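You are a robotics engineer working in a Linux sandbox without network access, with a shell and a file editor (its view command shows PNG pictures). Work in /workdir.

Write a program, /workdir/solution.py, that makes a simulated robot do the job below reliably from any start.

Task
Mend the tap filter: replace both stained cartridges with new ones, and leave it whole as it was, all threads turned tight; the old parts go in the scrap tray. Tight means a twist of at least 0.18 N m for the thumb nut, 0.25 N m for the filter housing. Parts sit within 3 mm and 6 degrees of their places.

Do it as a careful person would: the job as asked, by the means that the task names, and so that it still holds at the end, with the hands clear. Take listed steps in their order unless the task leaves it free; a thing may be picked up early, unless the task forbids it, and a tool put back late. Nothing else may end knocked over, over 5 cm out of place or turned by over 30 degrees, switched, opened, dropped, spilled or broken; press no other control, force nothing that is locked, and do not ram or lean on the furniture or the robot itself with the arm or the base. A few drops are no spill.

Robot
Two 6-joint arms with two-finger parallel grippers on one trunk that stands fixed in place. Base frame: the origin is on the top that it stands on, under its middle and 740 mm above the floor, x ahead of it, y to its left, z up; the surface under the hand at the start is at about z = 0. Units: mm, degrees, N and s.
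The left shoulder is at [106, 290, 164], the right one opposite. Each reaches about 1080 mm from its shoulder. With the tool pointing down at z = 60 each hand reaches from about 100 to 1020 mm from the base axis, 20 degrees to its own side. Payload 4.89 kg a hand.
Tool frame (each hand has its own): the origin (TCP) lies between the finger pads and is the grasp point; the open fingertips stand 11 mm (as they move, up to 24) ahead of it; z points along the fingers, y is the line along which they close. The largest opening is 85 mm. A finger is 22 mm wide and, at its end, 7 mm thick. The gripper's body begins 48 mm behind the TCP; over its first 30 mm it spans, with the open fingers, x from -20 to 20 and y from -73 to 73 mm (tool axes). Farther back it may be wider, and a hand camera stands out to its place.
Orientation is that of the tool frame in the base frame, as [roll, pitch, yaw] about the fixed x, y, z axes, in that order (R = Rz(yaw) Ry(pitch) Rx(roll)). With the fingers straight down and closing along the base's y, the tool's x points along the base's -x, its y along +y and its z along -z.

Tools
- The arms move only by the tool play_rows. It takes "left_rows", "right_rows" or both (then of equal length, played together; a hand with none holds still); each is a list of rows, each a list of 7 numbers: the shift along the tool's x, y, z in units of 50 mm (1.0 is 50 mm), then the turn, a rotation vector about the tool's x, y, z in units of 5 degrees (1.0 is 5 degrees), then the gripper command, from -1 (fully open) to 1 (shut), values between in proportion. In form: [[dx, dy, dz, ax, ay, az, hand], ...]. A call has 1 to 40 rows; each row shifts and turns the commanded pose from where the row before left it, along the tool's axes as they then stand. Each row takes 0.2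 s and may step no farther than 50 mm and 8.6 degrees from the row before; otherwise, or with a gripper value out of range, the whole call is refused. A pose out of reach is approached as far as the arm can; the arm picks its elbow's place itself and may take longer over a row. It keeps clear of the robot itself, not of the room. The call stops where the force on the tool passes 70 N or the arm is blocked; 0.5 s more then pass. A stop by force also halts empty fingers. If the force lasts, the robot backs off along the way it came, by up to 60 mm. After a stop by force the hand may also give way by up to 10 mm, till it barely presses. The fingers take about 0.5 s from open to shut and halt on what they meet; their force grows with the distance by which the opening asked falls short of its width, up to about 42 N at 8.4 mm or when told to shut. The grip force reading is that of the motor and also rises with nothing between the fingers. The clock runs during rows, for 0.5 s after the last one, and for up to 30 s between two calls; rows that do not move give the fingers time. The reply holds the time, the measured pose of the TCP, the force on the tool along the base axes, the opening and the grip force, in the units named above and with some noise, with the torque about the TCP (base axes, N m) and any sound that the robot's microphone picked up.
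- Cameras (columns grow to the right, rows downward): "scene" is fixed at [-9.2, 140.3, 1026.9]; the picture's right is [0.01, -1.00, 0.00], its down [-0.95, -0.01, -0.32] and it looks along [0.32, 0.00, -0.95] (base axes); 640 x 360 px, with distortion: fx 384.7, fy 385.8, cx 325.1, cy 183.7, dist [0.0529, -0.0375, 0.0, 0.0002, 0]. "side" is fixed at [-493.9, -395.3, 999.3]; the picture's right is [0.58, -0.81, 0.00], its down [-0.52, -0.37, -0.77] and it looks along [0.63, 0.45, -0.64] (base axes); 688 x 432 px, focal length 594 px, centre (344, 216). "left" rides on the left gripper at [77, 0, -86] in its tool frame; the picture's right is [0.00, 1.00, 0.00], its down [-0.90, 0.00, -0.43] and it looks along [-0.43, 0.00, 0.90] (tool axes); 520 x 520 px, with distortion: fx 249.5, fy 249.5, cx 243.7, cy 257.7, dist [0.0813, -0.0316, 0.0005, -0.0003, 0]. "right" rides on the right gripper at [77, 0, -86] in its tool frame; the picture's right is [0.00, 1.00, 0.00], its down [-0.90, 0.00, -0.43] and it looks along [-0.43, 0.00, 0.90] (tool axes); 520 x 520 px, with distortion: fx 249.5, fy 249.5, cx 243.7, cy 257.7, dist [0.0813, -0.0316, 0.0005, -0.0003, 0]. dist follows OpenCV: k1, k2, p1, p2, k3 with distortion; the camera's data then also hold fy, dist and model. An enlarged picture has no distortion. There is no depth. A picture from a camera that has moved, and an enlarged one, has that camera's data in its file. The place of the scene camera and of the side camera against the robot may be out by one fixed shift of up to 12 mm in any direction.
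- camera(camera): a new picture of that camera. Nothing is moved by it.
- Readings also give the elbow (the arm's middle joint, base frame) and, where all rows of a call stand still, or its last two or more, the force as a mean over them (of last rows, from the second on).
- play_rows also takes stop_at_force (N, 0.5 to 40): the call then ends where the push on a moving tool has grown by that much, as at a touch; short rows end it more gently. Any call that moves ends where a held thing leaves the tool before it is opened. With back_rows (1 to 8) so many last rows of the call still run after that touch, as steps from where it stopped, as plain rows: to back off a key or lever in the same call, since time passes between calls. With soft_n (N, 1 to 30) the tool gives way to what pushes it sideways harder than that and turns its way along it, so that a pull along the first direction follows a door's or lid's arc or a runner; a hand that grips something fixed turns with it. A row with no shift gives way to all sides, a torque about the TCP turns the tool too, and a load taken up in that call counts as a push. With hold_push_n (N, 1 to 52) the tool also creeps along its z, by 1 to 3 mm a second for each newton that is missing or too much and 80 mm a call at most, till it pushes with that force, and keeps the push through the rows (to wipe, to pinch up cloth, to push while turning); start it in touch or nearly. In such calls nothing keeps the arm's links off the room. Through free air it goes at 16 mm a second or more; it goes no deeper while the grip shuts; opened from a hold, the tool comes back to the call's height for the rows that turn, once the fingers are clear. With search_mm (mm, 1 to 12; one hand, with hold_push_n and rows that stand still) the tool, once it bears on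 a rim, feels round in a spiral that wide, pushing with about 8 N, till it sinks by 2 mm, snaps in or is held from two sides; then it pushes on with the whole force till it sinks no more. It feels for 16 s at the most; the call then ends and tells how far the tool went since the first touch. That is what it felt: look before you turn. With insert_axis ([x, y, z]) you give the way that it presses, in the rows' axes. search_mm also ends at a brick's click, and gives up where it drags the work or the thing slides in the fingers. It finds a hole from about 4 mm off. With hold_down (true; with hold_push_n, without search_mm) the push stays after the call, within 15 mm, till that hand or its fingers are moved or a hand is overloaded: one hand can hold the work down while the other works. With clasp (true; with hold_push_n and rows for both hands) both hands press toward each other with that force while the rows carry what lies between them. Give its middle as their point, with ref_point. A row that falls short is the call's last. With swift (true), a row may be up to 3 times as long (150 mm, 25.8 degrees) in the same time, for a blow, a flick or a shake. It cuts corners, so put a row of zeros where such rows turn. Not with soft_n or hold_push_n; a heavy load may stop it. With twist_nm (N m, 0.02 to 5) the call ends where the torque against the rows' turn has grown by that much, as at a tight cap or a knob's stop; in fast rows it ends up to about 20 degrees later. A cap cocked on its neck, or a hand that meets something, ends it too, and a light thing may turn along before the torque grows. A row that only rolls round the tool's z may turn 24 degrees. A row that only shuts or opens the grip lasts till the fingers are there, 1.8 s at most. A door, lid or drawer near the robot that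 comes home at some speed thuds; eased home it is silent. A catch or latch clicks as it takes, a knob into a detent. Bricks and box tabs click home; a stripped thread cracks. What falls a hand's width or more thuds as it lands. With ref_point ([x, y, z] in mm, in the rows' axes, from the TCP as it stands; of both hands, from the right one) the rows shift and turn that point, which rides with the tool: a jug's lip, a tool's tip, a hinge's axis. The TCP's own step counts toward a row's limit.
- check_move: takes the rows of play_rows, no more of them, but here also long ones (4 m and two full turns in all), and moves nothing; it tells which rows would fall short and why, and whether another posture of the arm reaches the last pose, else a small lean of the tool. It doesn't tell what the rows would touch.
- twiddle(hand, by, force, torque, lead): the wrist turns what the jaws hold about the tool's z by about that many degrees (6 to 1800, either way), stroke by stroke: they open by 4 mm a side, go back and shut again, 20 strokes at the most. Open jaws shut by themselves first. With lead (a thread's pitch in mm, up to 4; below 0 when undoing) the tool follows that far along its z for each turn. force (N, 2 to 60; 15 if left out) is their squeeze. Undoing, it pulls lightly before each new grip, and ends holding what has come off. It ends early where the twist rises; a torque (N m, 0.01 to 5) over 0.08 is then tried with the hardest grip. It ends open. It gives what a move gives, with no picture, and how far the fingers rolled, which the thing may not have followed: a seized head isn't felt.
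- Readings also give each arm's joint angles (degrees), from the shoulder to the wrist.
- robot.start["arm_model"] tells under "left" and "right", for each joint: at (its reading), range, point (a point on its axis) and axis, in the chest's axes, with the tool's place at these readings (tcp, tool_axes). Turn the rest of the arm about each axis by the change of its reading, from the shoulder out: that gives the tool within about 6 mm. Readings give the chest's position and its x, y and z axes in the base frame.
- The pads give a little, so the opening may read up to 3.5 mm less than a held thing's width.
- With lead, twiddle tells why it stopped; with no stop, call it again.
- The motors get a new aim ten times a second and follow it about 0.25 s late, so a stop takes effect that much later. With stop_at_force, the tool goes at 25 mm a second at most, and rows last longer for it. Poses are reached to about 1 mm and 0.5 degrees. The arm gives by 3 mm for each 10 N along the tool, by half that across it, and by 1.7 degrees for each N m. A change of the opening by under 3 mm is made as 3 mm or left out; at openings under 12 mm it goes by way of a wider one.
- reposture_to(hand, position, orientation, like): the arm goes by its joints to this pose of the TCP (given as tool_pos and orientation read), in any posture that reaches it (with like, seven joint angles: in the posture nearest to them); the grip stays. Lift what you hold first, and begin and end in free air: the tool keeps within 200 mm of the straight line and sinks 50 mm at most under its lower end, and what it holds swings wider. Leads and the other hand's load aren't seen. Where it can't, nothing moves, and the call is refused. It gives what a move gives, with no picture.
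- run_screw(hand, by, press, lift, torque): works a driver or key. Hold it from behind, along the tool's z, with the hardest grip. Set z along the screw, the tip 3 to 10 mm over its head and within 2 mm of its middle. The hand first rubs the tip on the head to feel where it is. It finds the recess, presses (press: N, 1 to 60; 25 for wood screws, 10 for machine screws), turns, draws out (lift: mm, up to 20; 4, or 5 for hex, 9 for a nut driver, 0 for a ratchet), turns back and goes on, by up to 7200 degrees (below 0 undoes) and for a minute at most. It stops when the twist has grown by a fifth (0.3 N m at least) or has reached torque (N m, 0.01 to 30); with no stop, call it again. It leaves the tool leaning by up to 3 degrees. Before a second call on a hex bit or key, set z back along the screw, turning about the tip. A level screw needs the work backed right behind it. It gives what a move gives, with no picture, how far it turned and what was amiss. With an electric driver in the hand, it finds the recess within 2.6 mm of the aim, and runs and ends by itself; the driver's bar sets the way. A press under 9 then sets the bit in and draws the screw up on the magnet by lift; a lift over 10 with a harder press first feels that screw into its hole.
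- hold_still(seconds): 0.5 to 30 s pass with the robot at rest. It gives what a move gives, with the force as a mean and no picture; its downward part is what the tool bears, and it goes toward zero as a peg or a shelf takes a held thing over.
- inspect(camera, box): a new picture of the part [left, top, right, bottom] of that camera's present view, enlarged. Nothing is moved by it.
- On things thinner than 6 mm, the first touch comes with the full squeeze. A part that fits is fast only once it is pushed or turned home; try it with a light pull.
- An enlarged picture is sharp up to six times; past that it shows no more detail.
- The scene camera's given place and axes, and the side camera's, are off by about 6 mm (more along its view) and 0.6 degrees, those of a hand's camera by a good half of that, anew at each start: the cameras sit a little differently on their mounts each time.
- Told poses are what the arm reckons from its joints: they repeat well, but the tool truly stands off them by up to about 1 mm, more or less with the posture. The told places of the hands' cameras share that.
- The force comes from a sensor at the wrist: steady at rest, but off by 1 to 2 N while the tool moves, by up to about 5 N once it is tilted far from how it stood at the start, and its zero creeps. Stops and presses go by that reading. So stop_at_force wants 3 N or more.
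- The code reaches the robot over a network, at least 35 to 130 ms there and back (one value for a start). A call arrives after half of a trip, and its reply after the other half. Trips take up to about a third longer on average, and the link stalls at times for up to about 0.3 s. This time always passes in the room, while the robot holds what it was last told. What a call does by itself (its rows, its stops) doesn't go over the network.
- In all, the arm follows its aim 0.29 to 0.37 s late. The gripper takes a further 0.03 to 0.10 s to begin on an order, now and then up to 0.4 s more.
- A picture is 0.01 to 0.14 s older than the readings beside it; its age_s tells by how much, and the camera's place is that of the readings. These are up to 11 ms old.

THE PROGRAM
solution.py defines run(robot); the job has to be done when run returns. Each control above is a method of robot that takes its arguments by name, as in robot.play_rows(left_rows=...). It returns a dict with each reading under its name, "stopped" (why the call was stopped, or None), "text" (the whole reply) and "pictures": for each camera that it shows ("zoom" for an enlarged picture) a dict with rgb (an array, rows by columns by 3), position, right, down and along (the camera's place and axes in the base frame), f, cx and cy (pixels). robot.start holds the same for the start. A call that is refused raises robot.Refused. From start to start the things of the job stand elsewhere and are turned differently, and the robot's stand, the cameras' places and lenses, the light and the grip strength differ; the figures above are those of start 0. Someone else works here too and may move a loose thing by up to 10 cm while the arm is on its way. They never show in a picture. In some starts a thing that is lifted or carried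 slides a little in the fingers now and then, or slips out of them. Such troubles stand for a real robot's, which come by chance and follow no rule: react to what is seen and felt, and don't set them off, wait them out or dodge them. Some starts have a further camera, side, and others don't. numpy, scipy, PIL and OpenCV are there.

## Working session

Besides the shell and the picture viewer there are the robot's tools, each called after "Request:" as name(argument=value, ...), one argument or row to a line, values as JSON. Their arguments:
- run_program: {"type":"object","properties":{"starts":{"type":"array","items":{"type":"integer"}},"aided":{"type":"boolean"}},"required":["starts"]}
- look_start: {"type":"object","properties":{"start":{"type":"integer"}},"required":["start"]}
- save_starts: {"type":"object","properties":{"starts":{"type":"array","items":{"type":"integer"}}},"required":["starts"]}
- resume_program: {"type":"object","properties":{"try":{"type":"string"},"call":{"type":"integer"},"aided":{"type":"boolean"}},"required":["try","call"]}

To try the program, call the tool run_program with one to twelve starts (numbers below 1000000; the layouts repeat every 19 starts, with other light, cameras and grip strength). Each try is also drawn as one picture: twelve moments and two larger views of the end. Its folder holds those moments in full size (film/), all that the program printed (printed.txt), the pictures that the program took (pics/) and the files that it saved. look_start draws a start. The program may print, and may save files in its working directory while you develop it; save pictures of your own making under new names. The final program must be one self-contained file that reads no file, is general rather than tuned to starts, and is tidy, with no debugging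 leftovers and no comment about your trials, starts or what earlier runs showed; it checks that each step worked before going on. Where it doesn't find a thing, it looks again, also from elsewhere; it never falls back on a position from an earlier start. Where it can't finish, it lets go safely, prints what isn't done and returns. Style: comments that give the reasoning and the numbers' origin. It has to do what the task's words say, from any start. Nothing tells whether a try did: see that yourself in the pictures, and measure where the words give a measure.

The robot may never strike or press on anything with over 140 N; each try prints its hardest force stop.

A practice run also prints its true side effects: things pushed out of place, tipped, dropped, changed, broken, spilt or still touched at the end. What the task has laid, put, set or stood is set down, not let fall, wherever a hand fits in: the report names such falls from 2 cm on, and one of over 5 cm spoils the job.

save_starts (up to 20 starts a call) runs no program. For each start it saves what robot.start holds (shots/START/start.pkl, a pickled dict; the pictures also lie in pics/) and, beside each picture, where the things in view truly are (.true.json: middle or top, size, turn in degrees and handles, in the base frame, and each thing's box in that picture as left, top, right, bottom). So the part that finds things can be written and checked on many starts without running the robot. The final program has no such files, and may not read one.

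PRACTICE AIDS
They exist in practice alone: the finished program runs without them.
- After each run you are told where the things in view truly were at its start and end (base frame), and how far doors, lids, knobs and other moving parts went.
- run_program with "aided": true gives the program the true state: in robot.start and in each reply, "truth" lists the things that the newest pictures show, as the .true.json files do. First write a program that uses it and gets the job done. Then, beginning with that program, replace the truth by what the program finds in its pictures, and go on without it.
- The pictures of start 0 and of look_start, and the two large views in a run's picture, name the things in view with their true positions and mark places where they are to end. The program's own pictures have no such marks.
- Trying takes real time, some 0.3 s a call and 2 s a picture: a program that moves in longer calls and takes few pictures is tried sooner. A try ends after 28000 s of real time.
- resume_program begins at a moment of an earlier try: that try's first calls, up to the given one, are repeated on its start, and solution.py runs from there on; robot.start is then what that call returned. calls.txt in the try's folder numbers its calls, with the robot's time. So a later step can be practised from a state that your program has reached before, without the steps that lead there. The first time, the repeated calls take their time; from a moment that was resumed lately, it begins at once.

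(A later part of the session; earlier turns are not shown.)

```bash
cd /workdir && sed -n 860,1300p solution.py
```

```text
class Part:
    """A piece of the filter and what is known of it."""

    def __init__(self, kind, foot, seat=None):
        self.kind, self.shape, self.thread = kind, SHAPES[kind], THREADS.get(kind)
        self.foot = foot  # where it was last known to stand
        self.seat = seat  # its foot in the whole filter
        self.turns = self.thread.turns if self.thread else 0.0  # by which it is screwed on
        self.fitted = False  # screwed on again, and tight
        self.lost = seat is None
        self.lying = None  # while it is toppled, what see_lying gave

    def __str__(self):
        return self.kind + (" cartridge" if self.kind in CARTRIDGES else "")

    @property
    def rest(self):
        """Its foot on the filter, as far as it is screwed on now."""
        lead = (self.thread.turns - self.turns) * self.thread.pitch if self.thread else 0.0
        return self.seat + UP * lead


class Obstacles:
    """What one arm has to keep off: points on the things, balls for the robot, the
    table top at the height floor, and walls (direction and distance from the origin)."""

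    def __init__(self, hand, points, balls, floor, walls):
        self.hand, self.tree, self.balls = hand, cKDTree(points), balls
        self.floor, self.walls = floor, walls

    def room(self, poses, loaded=False):
        """The narrowest gap over these poses, in margins: under 1 is too narrow.

        The margin is 3 mm for a fingertip and grows to 13 mm for the thick links.
        """
        least = np.inf
        for pose in poses:
            if abs(self.hand.roll(pose)) > ROLL_LIMIT + 5.0 or not self.hand.joints(pose)[-1]:
                return -np.inf
            balls = self.hand.balls(pose)
            if loaded:  # thick balls round its underside, as it may slide down
                rim = circle(self.hand.hold.foot(pose), self.hand.load.shape.radius - 6.0, 8)
                balls = np.vstack([balls, np.column_stack([rim, np.full(8, 12.0)])])
            centres, radii = balls[:, :3], balls[:, 3]
            reach = np.minimum.reduce([
                self.tree.query(centres, distance_upper_bound=120.0)[0],
                (cdist(centres, self.balls[:, :3]) - self.balls[:, 3]).min(1),
                np.where(radii > 15.0, centres[:, 2] - self.floor, np.inf),
                *(distance - centres @ direction for direction, distance in self.walls)])
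            least = min(least, ((reach - radii) / (2.25 + 0.15 * radii)).min())
            if least < 0.0:
                break
        return least


class Bench:
    """The robot and its map of the table."""

    def __init__(self, robot):
        self.robot = robot
        self.worker, self.helper = Hand(robot, "right"), Hand(robot, "left")
        self.fixed = [Camera(robot, name) for name in ("scene", "side")
                      if name in robot.start["pictures"]]
        # Where the rod's axis meets the table; until it is seen, the middle of the room
        # between the arms.
        self.axis = np.array([220.0, 0.0, 0.0])
        self.table = self.plate = self.tray = self.leaflet = None  # places: (x, y, yaw)
        self.parts, self.walls = [], []

    @property
    def z(self):
        return self.axis[2]

    def other(self, hand):
        return self.helper if hand is self.worker else self.worker

    def on_rod(self, foot):
        return apart(foot, self.axis) < 10.0

    def floor(self, xy):
        """The foot of a part that stands at xy."""
        if self.tray is not None and inside(xy, self.tray, TRAY_HALF):
            return at(xy, self.z + TRAY_FLOOR)
        return at(xy, self.z + PLATE_TOP * inside(xy, self.plate, PLATE_HALF))

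    # Obstacles and ways round them.

    def things(self, without=None, rod=True):
        """Points on all that stands on the table, but for one part and, if asked, the rod."""
        clouds = [drum(self.axis, BASE_RADIUS, THREADS["housing"].foot)]
        if rod:
            clouds += [drum(self.axis, 28.0, SEAT_Z), drum(self.axis, 22.0, STUD_TOP_Z + 3.0)]
        clouds += [drum(part.foot, part.shape.radius, part.shape.height) for part in self.parts
                   if part is not without and not part.lost and (rod or not self.on_rod(part.foot))]
        if self.plate is not None:
            ends = placed([(x * (FITTING_REACH - 12.0), 0, 0) for x in (-1, 1)], self.plate, self.z)
            clouds += [drum(end, 15.0, FITTING_TOP) for end in ends]
        if self.tray is not None:
            rim = placed(TRAY_CORNERS[:4], self.tray, self.z)
            wall = np.linspace(rim, np.roll(rim, 1, 0), 30).reshape(-1, 3)
            clouds += [wall - UP * down for down in np.arange(0.0, TRAY_HEIGHT, 6.0)]
        if self.leaflet is not None:  # drawn 10 mm larger: that is how well it is known
            outward = np.sign(LEAFLET_CORNERS - [148.0, 0.0, 0.0])
            edges = placed(LEAFLET_CORNERS + 10.0 * outward, self.leaflet, self.z)
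            lines = np.linspace(edges[0::2], edges[1::2], 45)
            clouds.append(np.linspace(lines[:, :2], lines[:, 1:], 32).reshape(-1, 3))
        return np.vstack(clouds)

    def obstacles(self, hand, without=None, rod=True):
        robot = np.vstack([MAST, self.other(hand).body()])
        # An arm may start nearer to a wall than it would go itself; it then goes no nearer.
        own = hand.balls(hand.aim)
        walls = [(direction, max(distance, *(own[:, :3] @ direction + 1.15 * own[:, 3] + 3.0)))
                 for direction, distance in self.walls]
        return Obstacles(hand, self.things(without, rod), robot, self.z, walls)

    def travel(self, hand, goal, then=None):
        """Go up, across and down to goal by the shortest clear way, if there is one
        and the arm can go on from there to then. True if it went."""
        start, obstacles = hand.aim, self.obstacles(hand, hand.load)
        aside = heading(bearing(goal.p - start.p) + 90.0)
        top = max(start.p[2], goal.p[2])
        ups = 0, 40, 90, 140, 220, 320, -100, -200, -400  # below 0, the way slopes
        ways = sorted(product(ups, (0, -80, 80, -160, 160)),
                      key=lambda way: abs(way[0]) + 0.6 * abs(way[1]))
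        refusals = 0
        for wanted in (2.0, 1.0):
            for up, bend in ways:
                a, b = (end.at_height(max(end.p[2], top + up)) for end in (start, goal))
                middle = a.toward(b, 0.5).at_height(top + max(up, 0))
                middle = middle._replace(p=middle.p + bend * aside)
                across = [a, middle, b] if bend or up < 0 else [a, b]
                poses = [pose for u, v in zip(across, across[1:]) for pose in steps(u, v, 15, 15)]
                ends = obstacles.room([a, b], bool(hand.load))
                if obstacles.room(poses, bool(hand.load)) < np.clip(0.9 * ends, 1.0, wanted):
                    continue
                if hand.can_follow([*across, goal, then or goal]):
                    hand.move(*across, goal)
                    return True
                refusals += 1
                if refusals == 4:
                    return False
        return False

    def stations(self, hand, part, foot, holds, rise):
        """The (hold, pose) with which the hand can come down by rise on a part at foot.

        First come those from which it can lift the part over the rod, with an earlier
        hold, with more room and with less to turn.
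        """
        obstacles = self.obstacles(hand, part, rod=not self.on_rod(foot))
        options = []
        for rank, hold in enumerate(holds):
            for yaw in hand.aim.yaw + np.arange(0.0, 360.0, 10.0):
                low = hand.pose(*hold.pose(foot, yaw))
                room = obstacles.room([low] + steps(low, low.raised(rise), 25.0, 90.0))
                if room >= 1.0 and abs(hand.roll(low)) < ROLL_LIMIT - 5.0:
                    cost = 2.0 * rank - min(room, 3.0) + abs(low.yaw - hand.aim.yaw) / 200.0
                    cost += 3.0 * (obstacles.room([low.raised(self.z + CLEAR_Z - foot[2])]) < 1.0)
                    options.append((cost, hold, low))
        return [option[1:] for option in sorted(options, key=lambda option: option[0])]

    def go_over(self, hand, part, foot, holds, rise):
        """Bring the hand rise above a part at foot. Gives the hold chosen, or None."""
        options = self.stations(hand, part, foot, holds, rise)
        while options:
            hold, low = options[0]
            if self.travel(hand, low.raised(rise), then=low):
                return hold
            options = [(h, pose) for h, pose in options
                       if h is not hold or abs(pose.yaw - low.yaw) > 15.0]
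        return None

    def roll_range(self, hand):
        """The yaws between which the upright hand can roll where it stands on the filter."""
        obstacles, aim = self.obstacles(hand, rod=False), hand.aim
        ends = []
        for limit in (-ROLL_LIMIT, ROLL_LIMIT):
            clear = [aim]
            for pose in steps(aim, aim._replace(yaw=aim.yaw - hand.roll(aim) + limit), 1.0, 15.0):
                if obstacles.room([pose, pose.raised(-10.0)]) < 1.0:
                    break
                clear.append(pose)
            while len(clear) > 1 and not hand.can_follow([clear[-1]]):
                clear.pop()
            ends.append(clear[-1].yaw)
        if ends[1] - ends[0] < 60.0:
            raise Trouble("there is no room to turn the hand")
        return ends

    def park(self, hand, *work):
        """Take a hand high up, to where its arm is least in the way of work at the filter,
        between the arms and at these points."""
        work = np.array([point[:2] for point in (self.axis, (200, -150), (200, 150), *work)])
        weights = np.r_[1.0, 0.2, 0.2, np.ones(len(work) - 3)]

        def cost(pose):  # the other arm's wrist reaches 170 mm off its tool's axis
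            balls = hand.balls(pose)
            gaps = (cdist(work, balls[:, :2]) - balls[:, 3]).min(1)
            return weights @ np.minimum(gaps - 200.0, 0.0) ** 2 + 8.0 * apart(pose.p, hand.aim.p)

        points = [at(hand.base, HIGH_Z) + out * heading(angle)
                  for out in (320.0, 420.0, 520.0) for angle in range(-75, 76, 15)]
        poses = [Pose(point, hand.neutral_yaw(point), 0.0)  # off the table, nothing is mapped
                 for point in points if inside(point, self.table, TABLE_HALF)]
        obstacles = self.obstacles(hand)
        poses = [pose for pose in poses if obstacles.room([pose]) > 2.0]
        for pose in sorted(poses + [hand.aim.at_height(HIGH_Z)], key=cost):
            if np.linalg.norm(hand.aim.p - pose.p) < 5.0 or self.travel(hand, pose):
                return
        raise Trouble(f"the {hand.name} hand cannot get out of the way")

    def free_spots(self, hand, part):
        """Places to set a part down: near the filter, with room for a hand all round."""
        x, y = np.meshgrid(*(np.arange(80.0 - half, half - 80.0, 10.0) for half in TABLE_HALF))
        spots = placed(np.column_stack([x.flat, y.flat, 0 * x.ravel()]), self.table, self.z)
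        points = self.things(part)
        tall = points[points[:, 2] > self.z + 60.0]

        def gap(cloud):
            return cKDTree(cloud[:, :2]).query(spots[:, :2])[0] - part.shape.radius

        # The open fingers need 45 mm beside a low thing and the knuckles 85 beside a tall
        # one. The wrist needs more, counted from the middle of the mast or the other arm.
        # A shoulder sweeps 210 mm round its base, the cameras look ahead of the robot, and
        # an arm is nearly straight at 800 mm.
        slack = [gap(points) - (85.0 if part.shape.height > 60.0 else 45.0), gap(tall) - 85.0,
                 gap(MAST) - 130.0, gap(self.other(hand).body()) - 150.0,
                 gap(np.array([self.worker.base, self.helper.base])) - 260.0, spots[:, 0] - 60.0,
                 800.0 - gap(self.worker.base[None])]
        cost = np.linalg.norm(spots - self.axis, axis=1) - 10.0 * np.minimum(slack, 0.0).sum(0)
        cost[(gap(points) < 25.0) | inside(spots, self.tray, TRAY_HALF)
             | inside(spots, self.plate, PLATE_HALF + part.shape.radius + 10.0)] = np.inf
        for _ in range(40):
            best = spots[cost.argmin()]
            yield best
            cost[np.linalg.norm(spots - best, axis=1) < 60.0] = np.inf

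    # Looking.

    def look(self, camera):
        table = np.array([circle(self.axis, radius, 60) for radius in range(95, 260, 15)])
        return camera.wide(table, np.vstack([MAST, self.worker.body(), self.helper.body()]))

    def views(self, near):
        """(camera, view) from one place after another: first with no move, then with the
        working hand above near, above the room between the arms, and out of the way."""
        hand = self.worker
        for camera in [hand.camera] + self.fixed:
            yield camera, self.look(camera)
        self.park(self.helper)
        lookouts = [] if near is None else [at(near, 260.0), at(near, HIGH_Z)]
        lookouts += [np.array([260.0, y, HIGH_Z]) for y in (0.0, 180.0, -180.0)]
        for point in lookouts:
            for roll in sorted((-120.0, 0.0, 120.0), key=lambda r: abs(r - hand.roll(hand.aim))):
                pose = Pose(point, hand.neutral_yaw(point) + roll, 0.0)
                if self.obstacles(hand).room([pose]) > 2.0 and self.travel(hand, pose):
                    yield hand.camera, self.look(hand.camera)
        self.park(hand)
        for camera in self.fixed + [hand.camera, self.helper.camera]:
            yield camera, self.look(camera)

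    def without_known(self, view, part):
        """The view with all things of the map hidden, but for that part."""
        known = self.things(part)
        view.hide(np.column_stack([known, np.full(len(known), 3.0)]))
        return view

    def find(self, part, thorough=False):
        """Look for a part until a camera has measured it, on the rod or anywhere else.

        One view alone can take a toppled part for a standing one. So a thorough search,
        like one that finds it standing nowhere, takes what most views agree on.
        """
        part.lying, views, sightings = None, [], []
        for camera, view in self.views(part.foot):
            # Only the calibrated camera tells one level of the stack from the next.
            if part.seat is not None and camera is self.worker.camera:
                seen = camera.measure(part.kind, part.rest, reach=6, least=0.55)
                if seen is not None and apart(seen, self.axis) < 3.0:
                    part.foot, part.lost = part.rest, False
                    return
            views.append(self.without_known(view, part))
            for top in blobs(view, part.kind, self.z + part.shape.height, part.shape.radius)[:3]:
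                seen = camera.measure(part.kind, self.floor(top))
                if seen is not None and not thorough:
                    part.foot, part.lost = seen, False
                    return
                if seen is not None:
                    sightings.append(np.r_[seen[:2], 0.0, 0.0])  # x, y, yaw and lean
        lying = (see_lying(view, part.kind, self.z) for view in views)
        sightings += [seen for seen in lying if seen is not None]
        if not sightings:
            raise Trouble(f"the {part} is nowhere to be seen")
        # An outline fits more easily than rims do, so it counts for half.
        best = max(sightings, key=lambda a: (0.5 if a[3] else 1.0) * sum(
            max(25.0 - apart(a, b), 0.0) for b in sightings if a[3] == b[3]))
        part.foot, part.lying, part.lost = self.floor(best), best if best[3] else None, False

    def find_tray(self):
        for _, view in self.views(self.axis if self.tray is None else self.tray):
            place = see_tray(view, self.z, self.tray)
            if place is not None:
                self.tray = place
                return
        raise Trouble("the scrap tray is nowhere to be seen")

    def refresh(self):
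        """Find anew whatever the scene camera shows to be gone from its place."""
        view = self.look(self.fixed[0])
        tray = see_tray(view, self.z, self.tray)
        if tray is not None and apart(tray, self.tray) > 20.0:
            self.find_tray()
        for part in self.parts:
            top = part.foot + UP * part.shape.height
            in_view = view.sample(circle(top, 35.0)[None], view.shown).all()
            if in_view and part.lying is None and not self.on_rod(top):
                patches = blobs(view, part.kind, top[2], part.shape.radius)
                if all(apart(patch, top) > 20.0 for patch in patches):
                    self.find(part)


# ---------------------------------------------------------------------------
# The job
# ---------------------------------------------------------------------------

TOUCH = 4.0    # the force reading is off by up to 2 N while the tool moves
LEEWAY = 14.0  # the fingers open this much wider than a part to pass it
TILT = 30.0    # with this lean the palm passes beside the stud
FLAT = 50.0    # the hand leans no farther than this with its fingertips at the table
ATTEMPTS = 8


class Mender(Bench):
    """The steps of the job. Each raises Trouble unless it is seen or felt to have worked."""

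    def __init__(self, robot):
        super().__init__(robot)
        self.to_do = ["open the filter", "take the stained cartridges out",
                      "stack the cartridges", "tighten the nut", "tighten the housing",
                      "see the old cartridges lie in the tray"]

    # Getting to know the bench.

    def map_room(self):
        """Find the table, the leaflet and the walls, with all cameras where they are."""
        hands = self.worker, self.helper
        views = [self.look(camera) for camera in self.fixed + [hand.camera for hand in hands]]
        self.table = see_table(views, self.axis)
        self.leaflet = see_leaflet(views, self.table, self.z)
        # The leaflet has its back to the wall, and no wall is where the robot is.
        backward = 0.0 if self.leaflet is None else self.leaflet[2]
        self.table[2] += 180.0 * (abs(wrap(self.table[2] - backward)) > 90.0)
        body = np.vstack([hand.body() for hand in hands])
        self.walls = []
        for angle, distance in WALLS:
            direction = heading(self.table[2] + angle)
            distance += at(self.table, 0.0) @ direction - 20.0  # 20 mm: how well it is known
            if (body[:, :3] @ direction).max() < distance:
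                self.walls.append((direction, distance))

    def survey(self):
        """Find the filter and what stands round it, and choose the hand to work with."""
        self.map_room()
        self.park(self.helper)
        self.park(self.worker)
        if self.leaflet is None:
            self.map_room()
        camera, overview, housing = self.find_filter()
        self.park(self.helper)
        self.park(self.worker)
        if self.ease(self.helper, housing) > self.ease(self.worker, housing):
            self.worker, self.helper = self.helper, self.worker

        rough = self.axis
        views = self.measure_filter(housing)
        if not camera.hand:  # the cap's true place shows how far that camera is out
            camera.mount[:3] += (self.axis - rough) @ overview.axes
            overview.remount(camera.mount)
        views.append(overview)
        leaflet = see_leaflet(views, self.table, self.z)
        self.leaflet = self.leaflet if leaflet is None else leaflet

        # The brass fittings, of the nut's colour, show which way the plate lies.
        rays = np.array([circle(self.axis + UP * 25.0, r, 180) for r in (48.0, 53.0, 58.0)])
        brass = sum(coloured("nut", view.sample(rays)).sum(0) for view in views)
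        double_angle = np.angle(brass @ np.exp(2j * np.radians(np.arange(0, 360, 2))), deg=True)
        self.plate = np.array([*self.axis[:2], double_angle / 2])
        self.find_tray()
        return housing

    def find_filter(self):
        """The camera and view that show the housing's blue cap, and the housing."""
        shape, height = SHAPES["housing"], THREADS["housing"].foot
        scene = self.fixed[0]
        for camera, view in chain([(scene, self.look(scene))], self.views(None)):
            for top in blobs(view, "housing", self.z + height + shape.height, shape.radius)[:3]:
                foot = camera.measure("housing", top - UP * shape.height)
                if foot is not None:
                    self.axis = foot - UP * height
                    self.parts = [Part("housing", foot, foot)]
                    return camera, view, self.parts[0]
        raise Trouble("the filter is nowhere to be seen")

    def ease(self, hand, housing):
        """How well a hand can work at the filter: with how many yaws it fits there, and
        how near that is to the middle of its reach."""
        fits = self.stations(hand, housing, housing.foot, self.holds(housing), 100.0)
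        return len(fits) - abs(apart(hand.base, self.axis) - 560.0) / 40.0

    def measure_filter(self, housing):
        """Get the table's height by touch, and the rod's axis and the hand camera's mount
        from views of the cap all round. Gives the wide views taken on the way."""
        hand, height = self.worker, housing.thread.foot
        if not self.go_over(hand, housing, housing.foot, self.holds(housing), 70.0):
            raise Trouble("the hand cannot get to the filter")
        # Its height may still be 10 mm out, so that its rim fits only roughly.
        foot = hand.camera.measure("housing", housing.foot, reach=36, least=0.2)
        if foot is None:
            raise Trouble("the hand's camera does not show the housing")

        hand.opening = 0.0
        on_cap = hand.aim._replace(p=foot + UP * (housing.shape.height + tip_reach(0.0)))
        hand.move(on_cap.at_height(hand.aim.p[2]), on_cap.raised(15.0))
        if not hand.feel(on_cap.raised(-25.0), TOUCH, 8.0):
            raise Trouble("the fingers did not meet the housing's cap")
        foot[2] += hand.position[2] - on_cap.p[2]

        hand.move(hand.aim.raised(22.0))
        hand.opening = 85.0
        low, high = self.roll_range(hand)
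        zooms, views = [], []
        for rise, shares in ((0.0, (0.09, 0.36, 0.64, 0.91)), (100.0, (0.86, 0.5, 0.14))):
            hand.move(hand.aim.raised(rise))
            for share in shares:
                hand.spin(low + share * (high - low))
                hand.move(hand.aim)
                if rise or not zooms:
                    views.append(self.look(hand.camera))
```

```bash
cd /workdir && sed -n 1300,1730p solution.py
```

```text
                    views.append(self.look(hand.camera))
                zooms.append(hand.camera.zoom("housing", foot, 16.0))
        housing.foot = housing.seat = hand.camera.calibrate(zooms, foot)
        self.axis = housing.foot - UP * height
        for view in views:
            view.remount(hand.camera.mount)
        return views[1:]

    def top_cartridge(self, level):
        """Look at the cartridge that lies on top of the stack, to tell its kind."""
        hand, foot = self.worker, self.axis + UP * (SEAT_Z + level * CARTRIDGE.height)
        self.park(self.helper)
        hand.opening = CARTRIDGE.width + LEEWAY
        some = Part("new", foot, foot)
        if not self.go_over(hand, some, foot, self.holds(some), self.z + CLEAR_Z - foot[2]):
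            raise Trouble("the hand cannot get over it")
        for yaw in (hand.aim.yaw, hand.aim.yaw - 25.0, hand.aim.yaw + 25.0):
            if yaw == hand.aim.yaw or self.travel(hand, hand.aim._replace(yaw=yaw)):
                view = hand.camera.zoom("new", foot, 10.0)
                kind = next((k for k in CARTRIDGES if face_share(view, k, foot) > 0.5), "new")
                if hand.camera.measure(kind, foot, reach=3) is not None:
                    return Part(kind, foot, foot)
        raise Trouble(f"cartridge {level + 1} cannot be made out")

    # Taking and putting down.

    def holds(self, part, anywhere=False):
        """The holds that suit a part's seat, or any place on the table; the best first."""
        shape = part.shape
        upright, tilted = (Hold.on(shape, tilt, shape.tips) for tilt in (0.0, TILT))
        if anywhere:
            return [upright, tilted, Hold.on(shape, FLAT, shape.tips)]
        if part.thread:
            return [upright]
        # An upright palm has to stay 1.5 mm over the stud. That leaves little of the
        # lowest cartridge between the fingers, so it is better taken with a lean.
        tips = self.z + STUD_TOP_Z + 1.5 - PALM - tip_reach(shape.width) - part.seat[2]
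        return [upright, tilted] if tips < shape.tips else [tilted, Hold.on(shape, 0.0, tips)]

    def take(self, hand, part, holds):
        """Grip a part and, if it is on the filter, get it off. False if out of reach."""
        self.park(self.other(hand), part.foot)
        shape, mounted = part.shape, self.on_rod(part.foot)
        hand.opening = shape.width + LEEWAY
        beside = shape.height - shape.tips  # how far the fingers come down beside it
        rise = beside + 35.0
        if mounted:
            rise = max(rise, self.z + CLEAR_Z - part.foot[2] - shape.tips)
        for _ in range(3):
            hold = self.go_over(hand, part, part.foot, holds, rise)
            if hold is None:
                return False
            if hand is self.helper:
                self.look(hand.camera)  # for the table's grey
            seen = hand.camera.measure(part.kind, part.foot, reach=3 if mounted else 16)
            if seen is None:
                raise Trouble("it is not where it was last seen")
            miss = apart(seen, part.foot)
            if not mounted:
                part.foot = seen
            if miss < 4.0:
                break

        low = hold.pose(part.foot, hand.aim.yaw)
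        hand.move(low.raised(rise), low.raised(beside + 8.0))
        if hand.feel(low, TOUCH + 1.0):
            raise Trouble("the fingers met something on their way down")
        if not mounted:  # a last look, from close by: it may have been moved meanwhile
            seen = hand.camera.measure(part.kind, part.foot, reach=3, held=True)
            if seen is None:
                raise Trouble("it is not between the fingers")
            part.foot = seen
            hand.move(hold.pose(seen, hand.aim.yaw))
        hand.shut(hold)
        if mounted and part.thread:
            self.unscrew(hand, part)
        hand.load = part
        if mounted and hand.feel(hold.pose(self.axis + UP * CLEAR_Z, hand.aim.yaw), 3 * TOUCH):
            raise Trouble("it catches on the rod")
        return True

    def release(self, hand, part):
        """Let go of a part that is borne, rise, and see that it stands where it was put."""
        mounted = self.on_rod(part.foot)
        off_rod = self.z + CLEAR_Z - part.foot[2] - part.shape.tips if mounted else 0.0
        hand.load = None
        hand.grip(hand.hold.width + LEEWAY)
        hand.move(hand.aim.raised(max(off_rod, 55.0)))
        # The camera looks down at a slant, so a part that sits too high seems off the rod.
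        seen = hand.camera.measure(part.kind, part.foot, reach=6)
        if seen is None or (mounted and apart(seen, part.foot) > 2.0):
            raise Trouble("it does not sit where it was put")
        if not mounted:
            part.foot = seen

    def lower(self, hand, foot):
        """Lower the load to foot until it is borne. The way is felt from 18 mm up, farther
        than a part can slide in the fingers."""
        low = hand.hold.pose(foot, hand.aim.yaw)
        hand.move(low.raised(18.0))
        if not hand.feel(low.raised(-6.0), TOUCH, 10.0):
            raise Trouble("nothing bears it where it was to stand")
        hand.load.foot = foot

    def set_aside(self, hand):
        for spot in self.free_spots(hand, hand.load):
            if self.go_over(hand, hand.load, spot, [hand.hold], 30.0):
                self.lower(hand, spot)
                self.release(hand, hand.load)
                return
        raise Trouble("there is no free place for it")

    def take_lying(self, hand, part):
        """Grip a toppled part so that a turn about the line on which the fingers close
        brings it upright, or an upturned nut onto its side. False if out of reach."""
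        shape, rise = part.shape, 170.0  # at that height it swings clear of the filter
        self.park(self.other(hand), part.foot)
        hand.opening = 2 * shape.radius + 1.3 * LEEWAY
        if not self.go_over(hand, part, part.foot + UP * (rise - shape.tips),
                            self.holds(part, anywhere=True), 1.0):
            return False
        view = self.without_known(self.look(hand.camera), part)
        seen = see_lying(view, part.kind, part.foot[2], part.lying)
        if seen is None:
            raise Trouble("it does not lie where it was seen")

        # A grip is the hand's tilt at which the part would be upright, and the way that its
        # top is taken to point. Where the table limits the tilt, the part tips on by itself.
        x, y, top, lean = seen
        tilts, tops, most = (90.0, 70.0), [top, top + 180.0], FLAT
        if part.kind == "housing":
            tilts, tops, most = (50.0, -40.0, 70.0, -70.0, 90.0, -85.0), [top], 85.0
        elif lean == NUT_LEANS[0]:  # by the knob, well off the flange
            tilts, tops, shape = (90.0, 100.0), [top], shape._replace(tips=8.0)
        elif lean == NUT_LEANS[1]:  # by the flange, from any side
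            tilts, tops = [FLAT + NUT_LEANS[0]], hand.aim.yaw + np.arange(0.0, 360.0, 30.0)
            shape = shape._replace(width=2 * shape.radius)
        obstacles = self.obstacles(hand, part)
        for tilt, top in product(tilts, tops):
            foot = placed(toppled(part.kind, lean, [(0.0, 0.0)])[0], (x, y, top), part.foot[2])
            upright = Hold.on(shape, tilt, shape.tips)
            before = upright._replace(tilt=tilt - np.copysign(lean, tilt))
            after = upright.leaning(np.clip(tilt, -72.0, most), shape.radius)
            low = hand.pose(*before.pose(foot, top + 180.0 * (tilt < 0)))
            if (obstacles.room(steps(low.raised(rise), low, 15.0, 90.0)) >= 1.0
                    and any(self.stations(hand, part, spot, [after], 30.0)
                            for spot in self.free_spots(hand, part))
                    and self.travel(hand, low.raised(rise), then=low)):
                hand.move(low.raised(shape.radius + 25.0))
                if hand.feel(low, TOUCH + 1.0):
                    raise Trouble("the fingers met something on their way down")
                hand.shut(after)
                hand.load, part.lying = part, None
                hand.move(low.raised(rise))
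                return True
        return False

    def change_to_knob(self, hand, nut):
        """Lay a nut that is held by its flange on its side, and take it anew by its knob.
        The open fingers keep it from rolling off while the hand swings back."""
        knob, obstacles = Hold.on(nut.shape, 95.0, 7.0), self.obstacles(hand, nut)
        lying = knob._replace(tilt=knob.tilt - NUT_LEANS[0])
        for spot in self.free_spots(hand, nut):
            for _, low in self.stations(hand, nut, spot, [hand.hold], 30.0):
                back = lying.pose(spot + UP * nut.shape.radius, low.yaw)
                if (obstacles.room(steps(low, back, 15.0, 15.0)) >= 1.0
                        and self.travel(hand, low.raised(30.0), then=back)):
                    self.lower(hand, spot)
                    hand.load = None
                    hand.grip(hand.hold.width + 8.0)
                    hand.move(back)
                    hand.shut(knob.leaning(FLAT, nut.shape.radius))
                    hand.load = nut
                    hand.move(back.raised(30.0))
                    return
        raise Trouble("there is no room to turn it over")

    def stand_up(self, part):
        for hand in (self.worker, self.helper):
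            if self.take_lying(hand, part):
                if hand.hold.width > part.shape.width:
                    self.change_to_knob(hand, part)
                self.set_aside(hand)
                return
        raise Trouble(f"the {part} lies toppled where neither hand can take it")

    def in_tray(self, part):
        return inside(part.foot, self.tray, TRAY_HALF - 15.0)

    def lay_in_tray(self, hand):
        """Set the load down in the emptier half of the tray. False if out of reach."""
        part = hand.load
        for _ in range(4):
            others = [other.foot for other in self.parts if other is not part]
            spots = placed([(x, 0.0, TRAY_FLOOR) for x in (-30.0, 30.0, -45.0, 45.0)],
                           self.tray, self.z)
            spots = [spot for spot in spots if all(apart(spot, foot) > 46.0 for foot in others)]
            spot = next((s for s in spots if self.go_over(hand, part, s, [hand.hold], 70.0)), None)
            if spot is None:
                return False
            before = self.tray
            self.find_tray()
            if apart(self.tray, before) < 9.0 and abs(wrap(2 * (self.tray[2] - before[2]))) < 16.0:
                if apart(hand.hold.foot(hand.aim), spot) < 1.0:
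                    self.lower(hand, spot)
                    self.release(hand, part)
                    return True
        raise Trouble("the tray does not stay where it was seen")

    def lower_on_rod(self, hand, part):
        """Bring the load down over the rod until it rests on the stack or on its thread."""
        over = self.axis + UP * CLEAR_Z
        if not self.go_over(hand, part, part.rest, [hand.hold], over[2] - part.rest[2]):
            raise Trouble("there is no way to the filter")

        # It may have slid in the fingers. The camera looks along them at a slant, so a
        # slide along them shows as one across them too.
        expected = hand.position + hand.axes @ hand.hold.offset
        seen = hand.camera.measure(part.kind, expected, [hand.axes[:, 0]], reach=9, held=True)
        if seen is None or np.linalg.norm(seen - expected) > 2.0:
            raise Trouble("it has shifted in the fingers")

        z = hand.hold.pose(part.rest, hand.aim.yaw).p[2]
        hand.move(hand.hold.pose(self.axis + UP * (STUD_TOP_Z + 8.0), hand.aim.yaw))
        for _ in range(3):
            near, past = (hand.aim.at_height(min(z + dz, hand.aim.p[2])) for dz in (7.0, -5.0))
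            if not (hand.feel(near, TOUCH + 2.0) or hand.feel(past, TOUCH, 6.0)):
                raise Trouble("nothing bears it on the filter")
            if hand.position[2] < z + 3.0:  # on the stud's end, the nut is 4.5 mm too high
                part.foot = part.rest
                return
            hand.search()  # it has caught on the rod, which leaves it only 0.7 mm of play
            hand.play([hand.aim.raised(3.0)] * 2)
        raise Trouble("it does not go down to its place")

    # Threads. Both are right-handed: a rising yaw undoes them. The wrist turns them in
    # strokes as long as it has room for, and follows their pitch.

    def unscrew(self, hand, part):
        """Undo a gripped part until it comes away under a light pull."""
        low, high = self.roll_range(hand)
        spare = 0.0
        while spare < 4.0:
            turns = (high - hand.aim.yaw) / 360.0
            hand.spin(high, part.thread.pitch * turns)
            spare += max(turns - part.turns, 0.0)
            part.turns = max(part.turns - turns, 0.0)
            if spare > 0.1:
                start = hand.aim
                if not hand.feel(start.raised(5.0), 7.0, 6.0):
                    return
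                hand.play([start])
            hand.regrip(low)
        raise Trouble("it does not come off its thread")

    def screw(self, hand, part):
        """Run a part that rests on its thread down, and tighten it."""
        thread, hold = part.thread, self.holds(part)[0]
        low, high = self.roll_range(hand)
        hand.load = None
        # Fast strokes end short of the seat, which is a hard stop. Where the thread first
        # bites is known to half a turn only.
        fast = thread.turns - 0.6
        while part.turns < fast - 0.01:
            if part.turns or hand.aim.yaw < low + 1.0:
                hand.regrip(high)
            turns = min((hand.aim.yaw - low) / 360.0, fast - part.turns)
            yaw = hand.aim.yaw
            bound = hand.spin(yaw - 360.0 * turns, -thread.pitch * turns, twist_nm=0.4)
            part.turns += (yaw - hand.aim.yaw) / 360.0
            if bound and part.turns < thread.turns - 1.0:
                raise Trouble("it binds on its thread")
            if bound:
                break

        # Short strokes with a lighter squeeze find the seat, and end at the twist asked.
        hand.grip(part.shape.width + 10.0)
        hand.spin((low + high) / 2)
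        hand.move(hold.pose(part.rest, hand.aim.yaw))
        for _ in range(3):
            hand.reply = self.robot.twiddle(hand=hand.name, by=720, force=30, lead=thread.pitch,
                                            torque=thread.twist)
            hand.resync()
            if "rose to the torque" in (hand.reply["stopped"] or ""):
                part.turns, part.foot, part.fitted = thread.turns, part.seat, True
                print(f"The {part} is tightened to {thread.twist} N m.")
                return
        raise Trouble("it turns on without getting tight")

    # Whole steps, which can be begun anew from wherever the part is found.

    def remove(self, part):
        """Take a part that is to be used again off the filter."""
        if self.on_rod(part.foot):
            if not self.take(self.worker, part, self.holds(part)):
                raise Trouble("the hand cannot get at it")
            self.set_aside(self.worker)

    def discard(self, part):
        for hand in (self.worker, self.helper):
            if self.take(hand, part, self.holds(part, anywhere=not self.on_rod(part.foot))):
                if self.lay_in_tray(hand):
                    return
                self.set_aside(hand)
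        raise Trouble("neither hand can bring it to the tray")

    def fit(self, part):
        """Put a part in its place on the filter."""
        if self.on_rod(part.foot) and (part.fitted or not part.thread):
            return  # a second look has shown it there
        hand = self.worker
        hand.opening = part.shape.width + LEEWAY
        holds = [hold for hold in self.holds(part)
                 if self.stations(hand, part, part.seat, [hold], 100.0)]
        if not self.take(hand, part, holds[:1] if part.seat[2] < self.z + 60.0 else holds):
            for passer in (self.worker, self.helper):
                if self.take(passer, part, self.holds(part, anywhere=True)):
                    self.set_aside(passer)
                    break
            if not self.take(hand, part, holds):
                raise Trouble("neither hand can get at it")
        self.lower_on_rod(hand, part)
        if part.thread:
            self.screw(hand, part)
        self.release(hand, part)

    def let_go(self):
        """Leave both hands empty and in free air; what they still hold is set down."""
        for hand in (self.worker, self.helper):
            part = hand.load
            if part:
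                part.foot = hand.hold.foot(hand.aim)
            if not (part and hand.holding()):
                hand.load = None
                hand.grip(min(max(hand.opening, hand.width + 10.0), 85.0))
            clear = self.z + CLEAR_Z + 25.0 + (part.shape.tips if hand.load else 20.0)
            if hand.aim.p[2] < clear:
                hand.feel(hand.aim.at_height(clear), 5 * TOUCH)
            if hand.load:
                self.set_aside(hand)

    def insist(self, what, step):
        """Do step(attempt); after trouble, clear the hands and do it again."""
        for attempt in range(ATTEMPTS):
            try:
                if attempt:
                    self.let_go()
                return step(attempt)
            except Trouble as trouble:
                print(f"Trouble with the {what}: {trouble}")
        raise Trouble(f"gave up on the {what}")

    def persist(self, step, part):
        """Do step(part), beginning it again from wherever the part is found after trouble."""

        def look_and_do(attempt):
            if attempt:
                part.lost = True
                self.find(part, thorough=attempt % 2 == 0)
            self.refresh()
            for other in self.parts:
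                scrapped = other.kind == "stained" and self.in_tray(other)
                if other.lying is not None and not scrapped:
                    self.stand_up(other)
            step(part)

        self.insist(part, look_and_do)

    def mend(self):
        housing = self.insist("survey", lambda _: self.survey())
        spares = []
        for _ in range(2):  # nothing is opened before the new cartridges are in sight
            spares.append(Part("new", self.axis))
            self.find(spares[-1])
            self.parts.append(spares[-1])

        self.persist(self.remove, housing)
        seat = self.axis + UP * THREADS["nut"].foot
        nut = Part("nut", seat, seat)
        self.parts.append(nut)
        self.persist(self.remove, nut)
        self.to_do.pop(0)

        stack, scrap = [], []
        for level in reversed(range(LEVELS)):
            part = self.insist("stack", lambda _: self.top_cartridge(level))
            self.parts.append(part)
            if part.kind == "stained":
                self.persist(self.discard, part)
                scrap.append(part)
                part = spares.pop()
                part.seat = scrap[-1].seat
            else:
                self.persist(self.remove, part)
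            stack.insert(0, part)
            if not spares:
                break
        else:
            self.to_do.append("find and replace both stained cartridges")
        self.to_do.pop(0)

        for parts in (stack, [nut], [housing]):
            for part in parts:
                self.persist(self.fit, part)
            self.to_do.pop(0)

        self.park(self.worker)
        self.refresh()
        for part in scrap:
            if not self.in_tray(part):
                self.persist(self.discard, part)
        self.to_do.pop(0)


def run(robot):
    mender = Mender(robot)
    try:
        mender.mend()
    except Exception as trouble:  # whatever it is, the hands have to let go safely
        print(f"Stopped: {trouble}.")
    try:
        mender.let_go()
    except (Trouble, robot.Refused) as trouble:
        print(f"The hands could not be cleared: {trouble}.")
    if mender.to_do:
        print(f"Not done: {'; '.join(mender.to_do)}.")
    else:
        print("The filter is mended, and the old cartridges lie in the tray.")
```

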